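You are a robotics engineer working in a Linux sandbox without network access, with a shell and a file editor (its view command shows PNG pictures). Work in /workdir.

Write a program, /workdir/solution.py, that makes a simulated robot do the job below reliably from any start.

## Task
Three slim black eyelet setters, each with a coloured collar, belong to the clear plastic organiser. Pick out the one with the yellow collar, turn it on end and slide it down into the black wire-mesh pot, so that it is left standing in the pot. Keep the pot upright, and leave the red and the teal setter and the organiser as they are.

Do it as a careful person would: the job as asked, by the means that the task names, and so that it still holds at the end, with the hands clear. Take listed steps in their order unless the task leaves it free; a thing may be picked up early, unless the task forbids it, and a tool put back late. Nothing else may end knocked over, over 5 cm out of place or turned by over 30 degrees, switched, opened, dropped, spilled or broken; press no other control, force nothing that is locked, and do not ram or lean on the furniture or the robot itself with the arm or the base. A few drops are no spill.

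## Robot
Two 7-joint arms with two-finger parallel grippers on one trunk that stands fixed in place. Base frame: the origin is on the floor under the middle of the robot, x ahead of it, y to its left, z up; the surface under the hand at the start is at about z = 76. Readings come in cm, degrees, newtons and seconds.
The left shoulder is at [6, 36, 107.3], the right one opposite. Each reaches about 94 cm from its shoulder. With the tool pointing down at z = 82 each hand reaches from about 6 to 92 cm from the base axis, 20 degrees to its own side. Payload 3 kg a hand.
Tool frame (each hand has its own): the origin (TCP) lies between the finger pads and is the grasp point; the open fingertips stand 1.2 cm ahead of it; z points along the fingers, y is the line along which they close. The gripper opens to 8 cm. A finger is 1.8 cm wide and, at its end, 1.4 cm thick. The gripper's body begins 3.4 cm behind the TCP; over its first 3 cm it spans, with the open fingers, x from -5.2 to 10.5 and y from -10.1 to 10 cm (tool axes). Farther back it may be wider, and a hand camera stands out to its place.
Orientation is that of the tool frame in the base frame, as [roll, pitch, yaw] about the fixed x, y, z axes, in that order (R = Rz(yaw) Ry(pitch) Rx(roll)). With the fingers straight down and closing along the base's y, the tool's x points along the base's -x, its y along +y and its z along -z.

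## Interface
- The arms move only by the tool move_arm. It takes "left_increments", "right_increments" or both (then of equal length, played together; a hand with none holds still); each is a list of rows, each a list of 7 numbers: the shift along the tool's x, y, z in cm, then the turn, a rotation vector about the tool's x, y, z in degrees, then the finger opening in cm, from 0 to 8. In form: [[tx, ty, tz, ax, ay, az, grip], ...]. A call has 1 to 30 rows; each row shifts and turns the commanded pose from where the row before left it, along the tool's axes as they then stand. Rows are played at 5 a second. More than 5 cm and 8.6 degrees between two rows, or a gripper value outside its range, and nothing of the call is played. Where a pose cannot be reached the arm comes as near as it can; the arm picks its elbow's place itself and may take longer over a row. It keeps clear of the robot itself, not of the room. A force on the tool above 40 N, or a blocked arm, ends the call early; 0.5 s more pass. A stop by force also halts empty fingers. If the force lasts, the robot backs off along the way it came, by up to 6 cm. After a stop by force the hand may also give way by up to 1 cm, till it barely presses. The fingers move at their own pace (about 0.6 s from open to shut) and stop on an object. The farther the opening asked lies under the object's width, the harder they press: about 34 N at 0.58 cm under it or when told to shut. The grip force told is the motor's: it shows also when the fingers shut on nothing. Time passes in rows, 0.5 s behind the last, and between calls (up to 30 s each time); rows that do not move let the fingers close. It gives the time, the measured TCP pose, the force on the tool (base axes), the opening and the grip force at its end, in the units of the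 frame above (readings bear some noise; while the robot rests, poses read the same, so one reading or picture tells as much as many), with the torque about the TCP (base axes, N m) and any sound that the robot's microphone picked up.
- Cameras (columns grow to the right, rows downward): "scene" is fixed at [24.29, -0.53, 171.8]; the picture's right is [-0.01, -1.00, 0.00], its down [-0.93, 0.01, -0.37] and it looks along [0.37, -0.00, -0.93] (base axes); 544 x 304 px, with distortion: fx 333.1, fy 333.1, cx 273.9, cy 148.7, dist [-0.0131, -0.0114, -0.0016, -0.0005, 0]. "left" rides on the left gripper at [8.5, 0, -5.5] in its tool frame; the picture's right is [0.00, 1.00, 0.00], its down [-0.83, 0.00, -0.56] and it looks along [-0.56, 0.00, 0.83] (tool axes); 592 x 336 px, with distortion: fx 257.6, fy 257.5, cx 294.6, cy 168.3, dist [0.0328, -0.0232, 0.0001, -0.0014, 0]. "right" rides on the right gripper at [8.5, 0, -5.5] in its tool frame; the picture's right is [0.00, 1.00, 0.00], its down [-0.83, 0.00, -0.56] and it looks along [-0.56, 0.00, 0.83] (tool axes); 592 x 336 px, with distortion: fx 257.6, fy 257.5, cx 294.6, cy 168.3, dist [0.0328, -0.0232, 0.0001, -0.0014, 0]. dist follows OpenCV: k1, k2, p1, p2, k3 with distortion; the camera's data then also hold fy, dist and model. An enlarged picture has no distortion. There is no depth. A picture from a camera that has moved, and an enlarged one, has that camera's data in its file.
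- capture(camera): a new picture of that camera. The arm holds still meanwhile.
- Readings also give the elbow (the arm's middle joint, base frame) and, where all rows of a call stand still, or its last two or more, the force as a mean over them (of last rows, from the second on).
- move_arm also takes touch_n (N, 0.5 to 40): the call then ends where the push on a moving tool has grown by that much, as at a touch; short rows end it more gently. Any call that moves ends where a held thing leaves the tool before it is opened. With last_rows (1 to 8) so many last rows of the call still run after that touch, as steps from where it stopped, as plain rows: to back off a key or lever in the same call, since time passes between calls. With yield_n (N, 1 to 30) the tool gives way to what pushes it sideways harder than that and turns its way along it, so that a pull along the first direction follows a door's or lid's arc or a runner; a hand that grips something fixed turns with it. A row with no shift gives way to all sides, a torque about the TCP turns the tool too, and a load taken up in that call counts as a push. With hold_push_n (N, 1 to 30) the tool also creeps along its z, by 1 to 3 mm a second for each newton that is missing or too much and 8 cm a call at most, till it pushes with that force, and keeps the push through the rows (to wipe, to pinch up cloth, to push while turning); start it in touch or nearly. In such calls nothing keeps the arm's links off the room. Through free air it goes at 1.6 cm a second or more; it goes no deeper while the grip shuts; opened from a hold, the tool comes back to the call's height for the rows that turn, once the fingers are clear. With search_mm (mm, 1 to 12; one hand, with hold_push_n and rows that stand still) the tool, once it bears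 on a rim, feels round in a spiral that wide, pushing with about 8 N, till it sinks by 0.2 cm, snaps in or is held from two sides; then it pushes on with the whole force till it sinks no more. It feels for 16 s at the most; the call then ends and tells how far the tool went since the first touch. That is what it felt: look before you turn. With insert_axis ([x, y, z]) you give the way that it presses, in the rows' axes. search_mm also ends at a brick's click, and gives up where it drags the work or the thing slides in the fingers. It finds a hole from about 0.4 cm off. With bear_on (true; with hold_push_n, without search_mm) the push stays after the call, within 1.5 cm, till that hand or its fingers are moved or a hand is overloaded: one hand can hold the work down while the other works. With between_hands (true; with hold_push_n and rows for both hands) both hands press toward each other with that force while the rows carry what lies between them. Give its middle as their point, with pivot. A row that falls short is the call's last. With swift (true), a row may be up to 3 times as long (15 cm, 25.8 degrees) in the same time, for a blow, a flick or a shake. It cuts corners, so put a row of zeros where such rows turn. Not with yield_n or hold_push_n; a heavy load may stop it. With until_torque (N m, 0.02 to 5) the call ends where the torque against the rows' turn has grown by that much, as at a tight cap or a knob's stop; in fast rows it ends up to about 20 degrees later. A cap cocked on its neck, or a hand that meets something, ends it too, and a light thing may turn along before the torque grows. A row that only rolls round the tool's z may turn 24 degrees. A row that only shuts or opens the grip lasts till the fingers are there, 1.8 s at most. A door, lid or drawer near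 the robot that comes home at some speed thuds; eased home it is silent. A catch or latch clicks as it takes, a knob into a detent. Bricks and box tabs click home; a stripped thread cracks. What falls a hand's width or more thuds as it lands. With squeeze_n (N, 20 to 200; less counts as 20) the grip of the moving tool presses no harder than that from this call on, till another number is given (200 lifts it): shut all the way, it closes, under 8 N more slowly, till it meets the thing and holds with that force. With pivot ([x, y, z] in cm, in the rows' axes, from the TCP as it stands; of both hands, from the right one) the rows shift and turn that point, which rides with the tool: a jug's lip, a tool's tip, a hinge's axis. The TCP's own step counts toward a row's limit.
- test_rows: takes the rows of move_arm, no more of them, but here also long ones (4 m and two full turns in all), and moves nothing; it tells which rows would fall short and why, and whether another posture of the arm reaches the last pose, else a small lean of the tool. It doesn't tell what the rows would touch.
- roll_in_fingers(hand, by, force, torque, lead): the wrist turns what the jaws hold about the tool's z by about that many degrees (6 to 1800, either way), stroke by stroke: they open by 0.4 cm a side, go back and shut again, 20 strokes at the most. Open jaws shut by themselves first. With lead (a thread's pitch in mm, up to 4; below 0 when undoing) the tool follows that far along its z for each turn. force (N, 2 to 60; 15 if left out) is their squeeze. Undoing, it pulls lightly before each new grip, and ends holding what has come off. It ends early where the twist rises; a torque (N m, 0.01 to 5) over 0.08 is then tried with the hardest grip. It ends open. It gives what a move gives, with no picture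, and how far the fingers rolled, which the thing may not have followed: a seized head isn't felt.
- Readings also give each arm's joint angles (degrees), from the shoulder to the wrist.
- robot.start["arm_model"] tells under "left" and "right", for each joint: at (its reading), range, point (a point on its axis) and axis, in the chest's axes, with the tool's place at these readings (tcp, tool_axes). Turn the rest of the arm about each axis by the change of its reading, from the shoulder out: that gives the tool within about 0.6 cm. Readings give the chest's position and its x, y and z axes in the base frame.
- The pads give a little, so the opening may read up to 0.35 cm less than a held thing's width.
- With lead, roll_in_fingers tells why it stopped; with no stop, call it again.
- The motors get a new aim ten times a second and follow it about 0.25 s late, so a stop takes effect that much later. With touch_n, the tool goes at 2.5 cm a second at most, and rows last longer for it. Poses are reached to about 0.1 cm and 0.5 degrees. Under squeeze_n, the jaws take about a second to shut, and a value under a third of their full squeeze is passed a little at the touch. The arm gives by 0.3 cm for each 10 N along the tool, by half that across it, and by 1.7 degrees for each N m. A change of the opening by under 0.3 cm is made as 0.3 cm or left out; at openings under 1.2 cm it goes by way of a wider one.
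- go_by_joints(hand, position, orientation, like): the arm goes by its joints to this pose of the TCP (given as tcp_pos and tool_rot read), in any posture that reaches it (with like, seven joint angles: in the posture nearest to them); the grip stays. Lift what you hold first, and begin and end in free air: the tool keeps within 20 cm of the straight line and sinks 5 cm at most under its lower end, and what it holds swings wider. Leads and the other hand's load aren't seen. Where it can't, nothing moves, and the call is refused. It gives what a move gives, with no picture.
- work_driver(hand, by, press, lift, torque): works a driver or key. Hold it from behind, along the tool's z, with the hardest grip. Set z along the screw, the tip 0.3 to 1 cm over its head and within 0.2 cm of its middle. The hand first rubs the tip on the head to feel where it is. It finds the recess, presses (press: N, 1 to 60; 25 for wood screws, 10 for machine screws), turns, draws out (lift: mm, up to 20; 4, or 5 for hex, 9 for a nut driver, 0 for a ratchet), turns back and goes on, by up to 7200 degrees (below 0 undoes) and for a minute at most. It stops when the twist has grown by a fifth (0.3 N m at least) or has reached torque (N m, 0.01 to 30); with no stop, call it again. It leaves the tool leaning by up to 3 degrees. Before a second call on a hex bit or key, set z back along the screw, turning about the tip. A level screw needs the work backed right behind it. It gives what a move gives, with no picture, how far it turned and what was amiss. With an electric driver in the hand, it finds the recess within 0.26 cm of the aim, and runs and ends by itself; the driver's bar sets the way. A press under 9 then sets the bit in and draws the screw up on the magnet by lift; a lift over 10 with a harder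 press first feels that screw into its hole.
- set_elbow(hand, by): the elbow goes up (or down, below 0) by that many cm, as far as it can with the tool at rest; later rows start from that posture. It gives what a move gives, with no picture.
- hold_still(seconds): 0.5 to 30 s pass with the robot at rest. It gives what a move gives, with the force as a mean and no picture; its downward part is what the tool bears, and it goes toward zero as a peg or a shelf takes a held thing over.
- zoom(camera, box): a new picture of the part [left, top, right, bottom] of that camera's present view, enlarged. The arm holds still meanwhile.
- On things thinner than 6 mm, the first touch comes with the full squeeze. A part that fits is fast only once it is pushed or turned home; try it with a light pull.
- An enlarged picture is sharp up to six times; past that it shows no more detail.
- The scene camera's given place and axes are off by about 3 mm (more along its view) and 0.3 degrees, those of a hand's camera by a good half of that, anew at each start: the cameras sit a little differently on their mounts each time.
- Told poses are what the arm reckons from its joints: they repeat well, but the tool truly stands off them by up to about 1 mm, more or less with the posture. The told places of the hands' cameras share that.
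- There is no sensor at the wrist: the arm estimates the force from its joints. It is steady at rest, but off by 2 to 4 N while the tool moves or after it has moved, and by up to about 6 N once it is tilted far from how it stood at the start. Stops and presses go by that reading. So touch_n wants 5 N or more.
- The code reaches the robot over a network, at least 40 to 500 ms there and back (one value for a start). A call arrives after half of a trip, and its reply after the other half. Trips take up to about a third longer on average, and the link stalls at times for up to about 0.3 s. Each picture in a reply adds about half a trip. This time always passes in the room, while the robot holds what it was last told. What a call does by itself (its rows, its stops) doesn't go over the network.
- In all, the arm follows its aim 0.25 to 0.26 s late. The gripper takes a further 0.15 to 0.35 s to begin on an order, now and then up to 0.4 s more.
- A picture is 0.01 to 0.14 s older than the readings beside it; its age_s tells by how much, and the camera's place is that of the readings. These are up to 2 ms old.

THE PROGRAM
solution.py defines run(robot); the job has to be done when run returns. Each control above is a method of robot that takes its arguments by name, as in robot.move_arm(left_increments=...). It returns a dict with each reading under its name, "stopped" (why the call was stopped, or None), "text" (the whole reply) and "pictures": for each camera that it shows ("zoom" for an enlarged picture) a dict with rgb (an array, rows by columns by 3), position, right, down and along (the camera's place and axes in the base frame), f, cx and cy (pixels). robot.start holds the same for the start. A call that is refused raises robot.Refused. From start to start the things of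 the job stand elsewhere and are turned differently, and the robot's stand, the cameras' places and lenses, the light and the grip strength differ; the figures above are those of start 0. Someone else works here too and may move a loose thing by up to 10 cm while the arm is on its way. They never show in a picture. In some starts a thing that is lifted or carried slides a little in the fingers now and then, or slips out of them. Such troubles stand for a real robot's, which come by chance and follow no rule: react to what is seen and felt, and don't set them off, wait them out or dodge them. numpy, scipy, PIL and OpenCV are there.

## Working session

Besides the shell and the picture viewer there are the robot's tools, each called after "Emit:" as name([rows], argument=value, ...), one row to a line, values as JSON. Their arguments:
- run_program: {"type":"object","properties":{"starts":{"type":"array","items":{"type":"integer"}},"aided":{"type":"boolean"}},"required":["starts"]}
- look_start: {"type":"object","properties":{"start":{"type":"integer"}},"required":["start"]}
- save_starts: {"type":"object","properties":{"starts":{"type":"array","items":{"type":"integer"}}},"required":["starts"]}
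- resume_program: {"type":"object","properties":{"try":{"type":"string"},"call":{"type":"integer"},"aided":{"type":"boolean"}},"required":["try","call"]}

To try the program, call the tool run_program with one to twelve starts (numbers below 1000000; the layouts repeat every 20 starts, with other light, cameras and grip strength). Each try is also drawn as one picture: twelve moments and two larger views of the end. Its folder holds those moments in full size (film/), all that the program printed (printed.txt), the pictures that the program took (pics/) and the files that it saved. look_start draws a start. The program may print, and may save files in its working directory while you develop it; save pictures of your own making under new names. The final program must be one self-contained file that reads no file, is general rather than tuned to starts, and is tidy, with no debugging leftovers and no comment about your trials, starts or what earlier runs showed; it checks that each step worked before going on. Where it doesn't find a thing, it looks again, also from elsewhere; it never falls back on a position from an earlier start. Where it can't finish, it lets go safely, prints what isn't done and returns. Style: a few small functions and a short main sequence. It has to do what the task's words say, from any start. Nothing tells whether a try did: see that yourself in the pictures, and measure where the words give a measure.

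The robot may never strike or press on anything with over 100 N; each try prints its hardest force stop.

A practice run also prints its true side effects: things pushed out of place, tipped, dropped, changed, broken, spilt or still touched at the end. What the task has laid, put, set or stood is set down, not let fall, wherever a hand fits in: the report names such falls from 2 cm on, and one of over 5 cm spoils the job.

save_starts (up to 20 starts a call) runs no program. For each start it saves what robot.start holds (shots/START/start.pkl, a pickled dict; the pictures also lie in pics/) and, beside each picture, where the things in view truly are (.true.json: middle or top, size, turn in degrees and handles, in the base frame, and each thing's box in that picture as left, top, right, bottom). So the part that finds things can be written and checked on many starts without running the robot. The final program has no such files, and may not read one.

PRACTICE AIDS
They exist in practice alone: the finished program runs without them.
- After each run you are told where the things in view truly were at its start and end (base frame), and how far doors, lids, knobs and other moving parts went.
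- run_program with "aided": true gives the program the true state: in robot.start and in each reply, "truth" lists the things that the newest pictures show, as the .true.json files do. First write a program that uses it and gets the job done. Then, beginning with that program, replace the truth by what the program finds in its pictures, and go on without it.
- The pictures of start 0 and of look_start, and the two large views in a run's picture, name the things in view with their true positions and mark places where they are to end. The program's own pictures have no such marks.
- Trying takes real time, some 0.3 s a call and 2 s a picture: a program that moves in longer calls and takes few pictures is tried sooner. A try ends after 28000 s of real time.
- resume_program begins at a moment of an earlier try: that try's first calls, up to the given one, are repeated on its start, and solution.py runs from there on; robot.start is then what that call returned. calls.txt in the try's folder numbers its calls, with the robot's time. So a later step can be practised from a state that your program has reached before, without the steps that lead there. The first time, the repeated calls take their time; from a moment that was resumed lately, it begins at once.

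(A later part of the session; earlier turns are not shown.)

View /workdir/my_123.png

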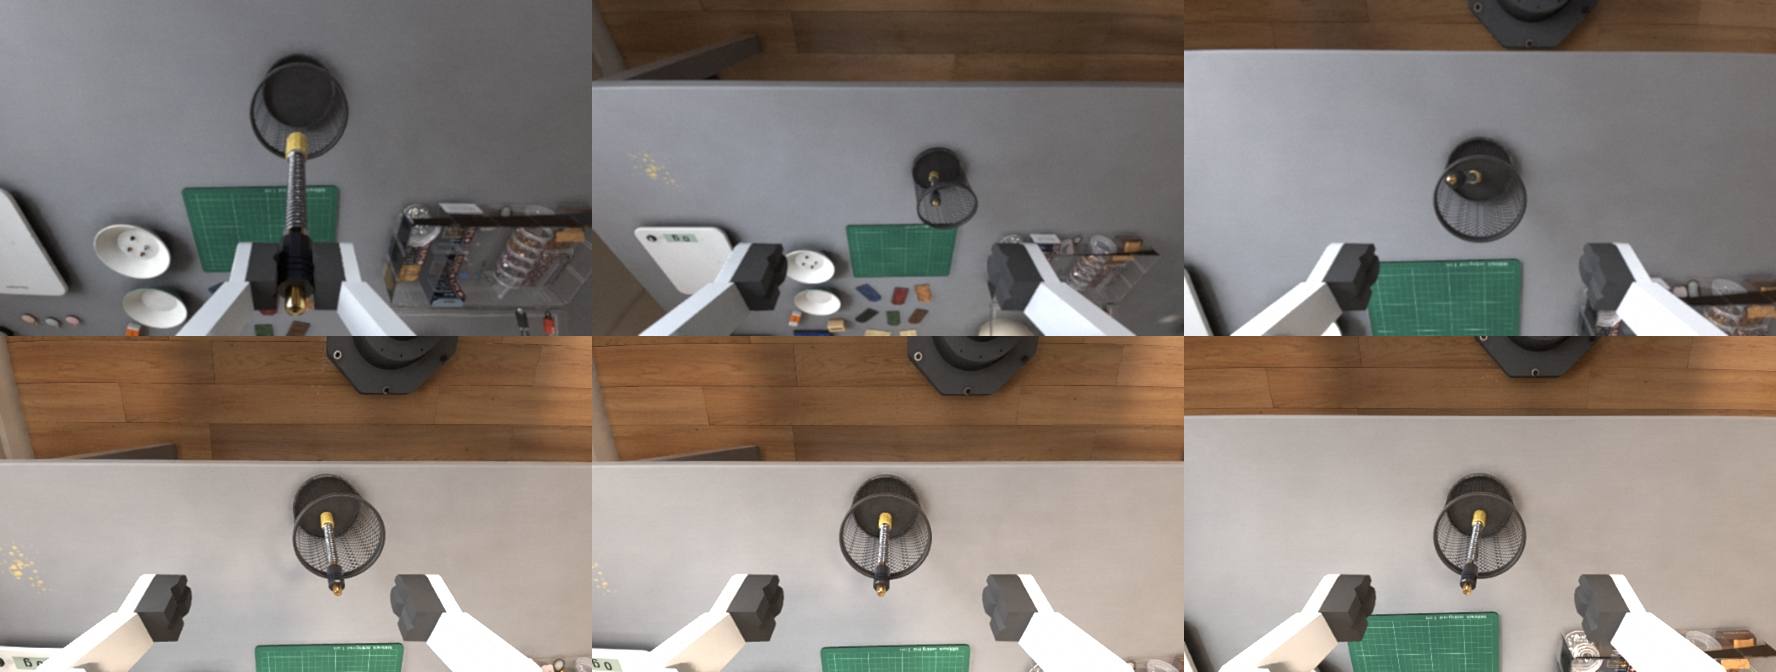

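View /workdir/runs/028_start114/film.png

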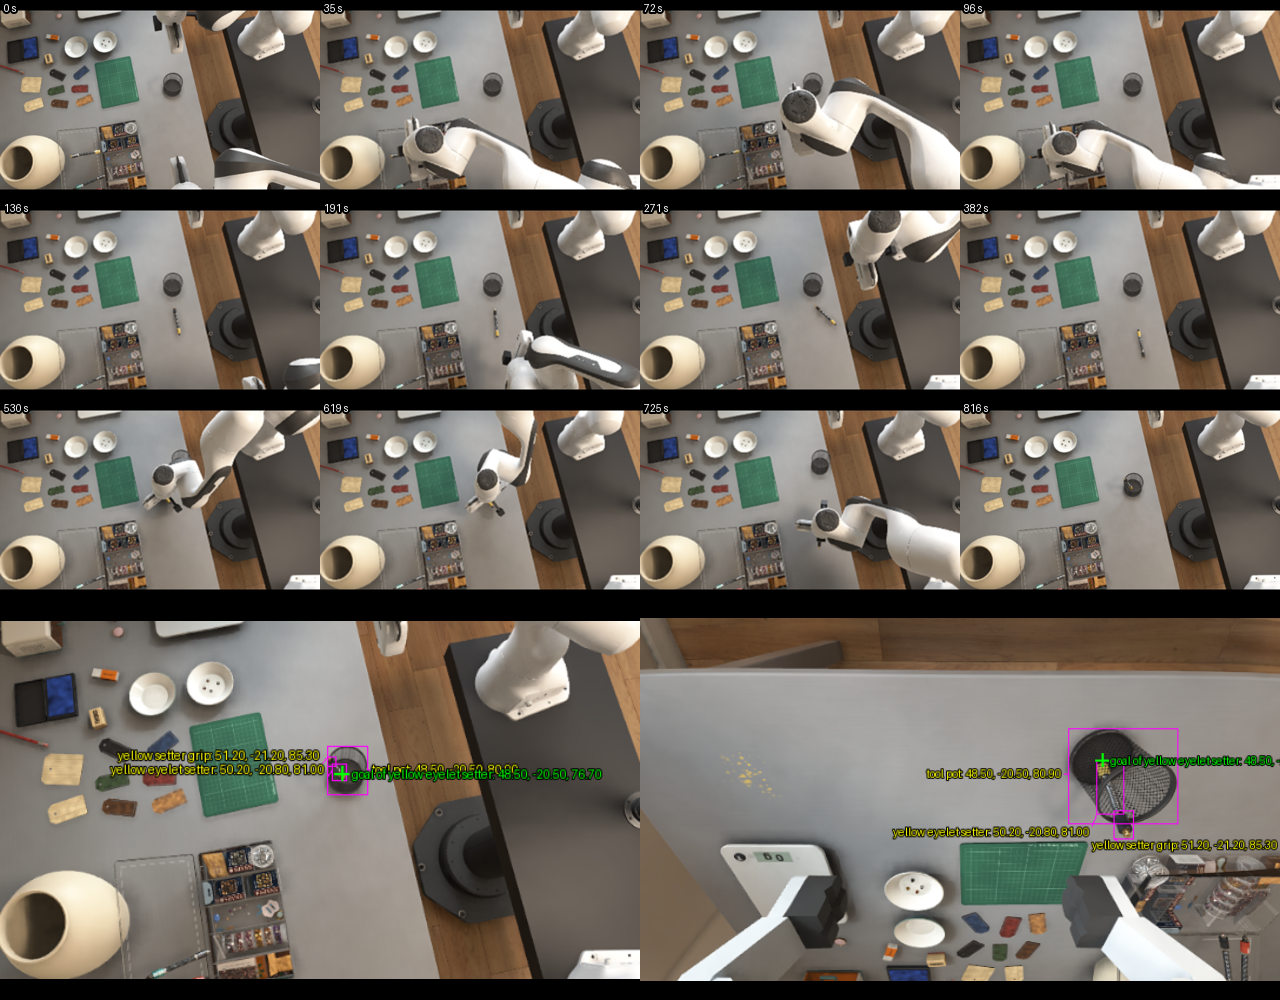

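```bash
cd /workdir && python - <<'E'
from PIL import Image
W=Image.new('RGB',(1280,1140))
for r,s in enumerate((123,122,118)):
    W.paste(Image.open(f'runs/028_start{s}/film.png').crop((0,615,1280,995)),(0,r*380))
W.save('my_ends.png')
E
cmp solution.py runs/028_start123/solution.py && echo same; grep -n -i -E "DEV|truth|open\(|pickle|debug|trial" solution.py; grep -c slipped runs/02[78]_*/printed.txt | grep -v ':0'
```

```text
same
runs/027_start103/printed.txt:1
runs/027_start109/printed.txt:1
runs/027_start110/printed.txt:2
runs/028_start114/printed.txt:10
runs/028_start123/printed.txt:1
```

View /workdir/my_ends.png

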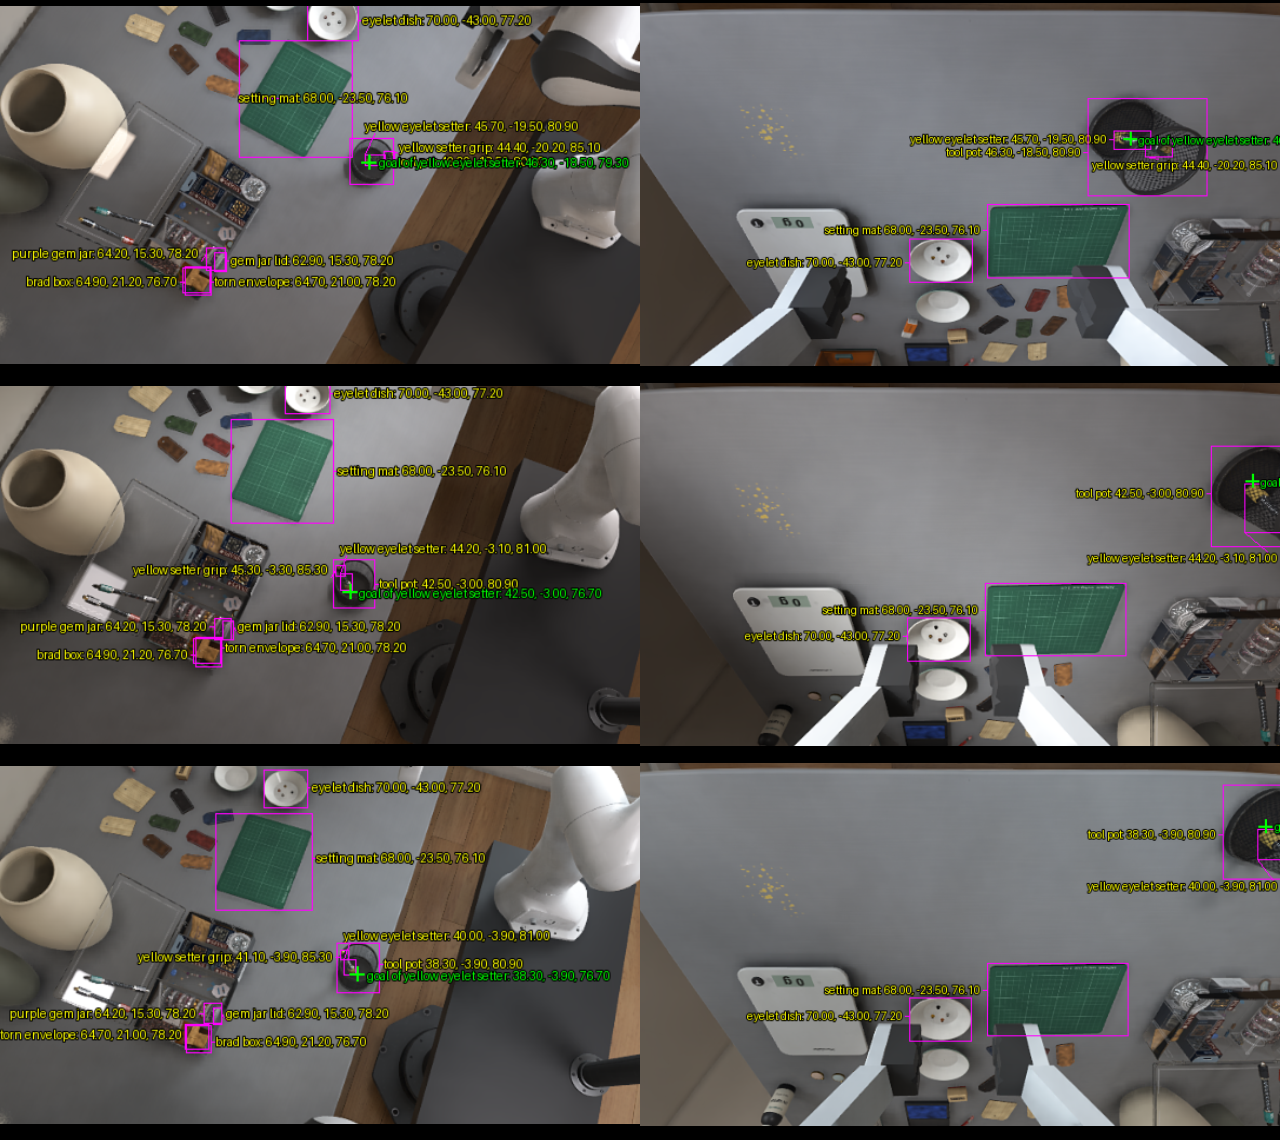

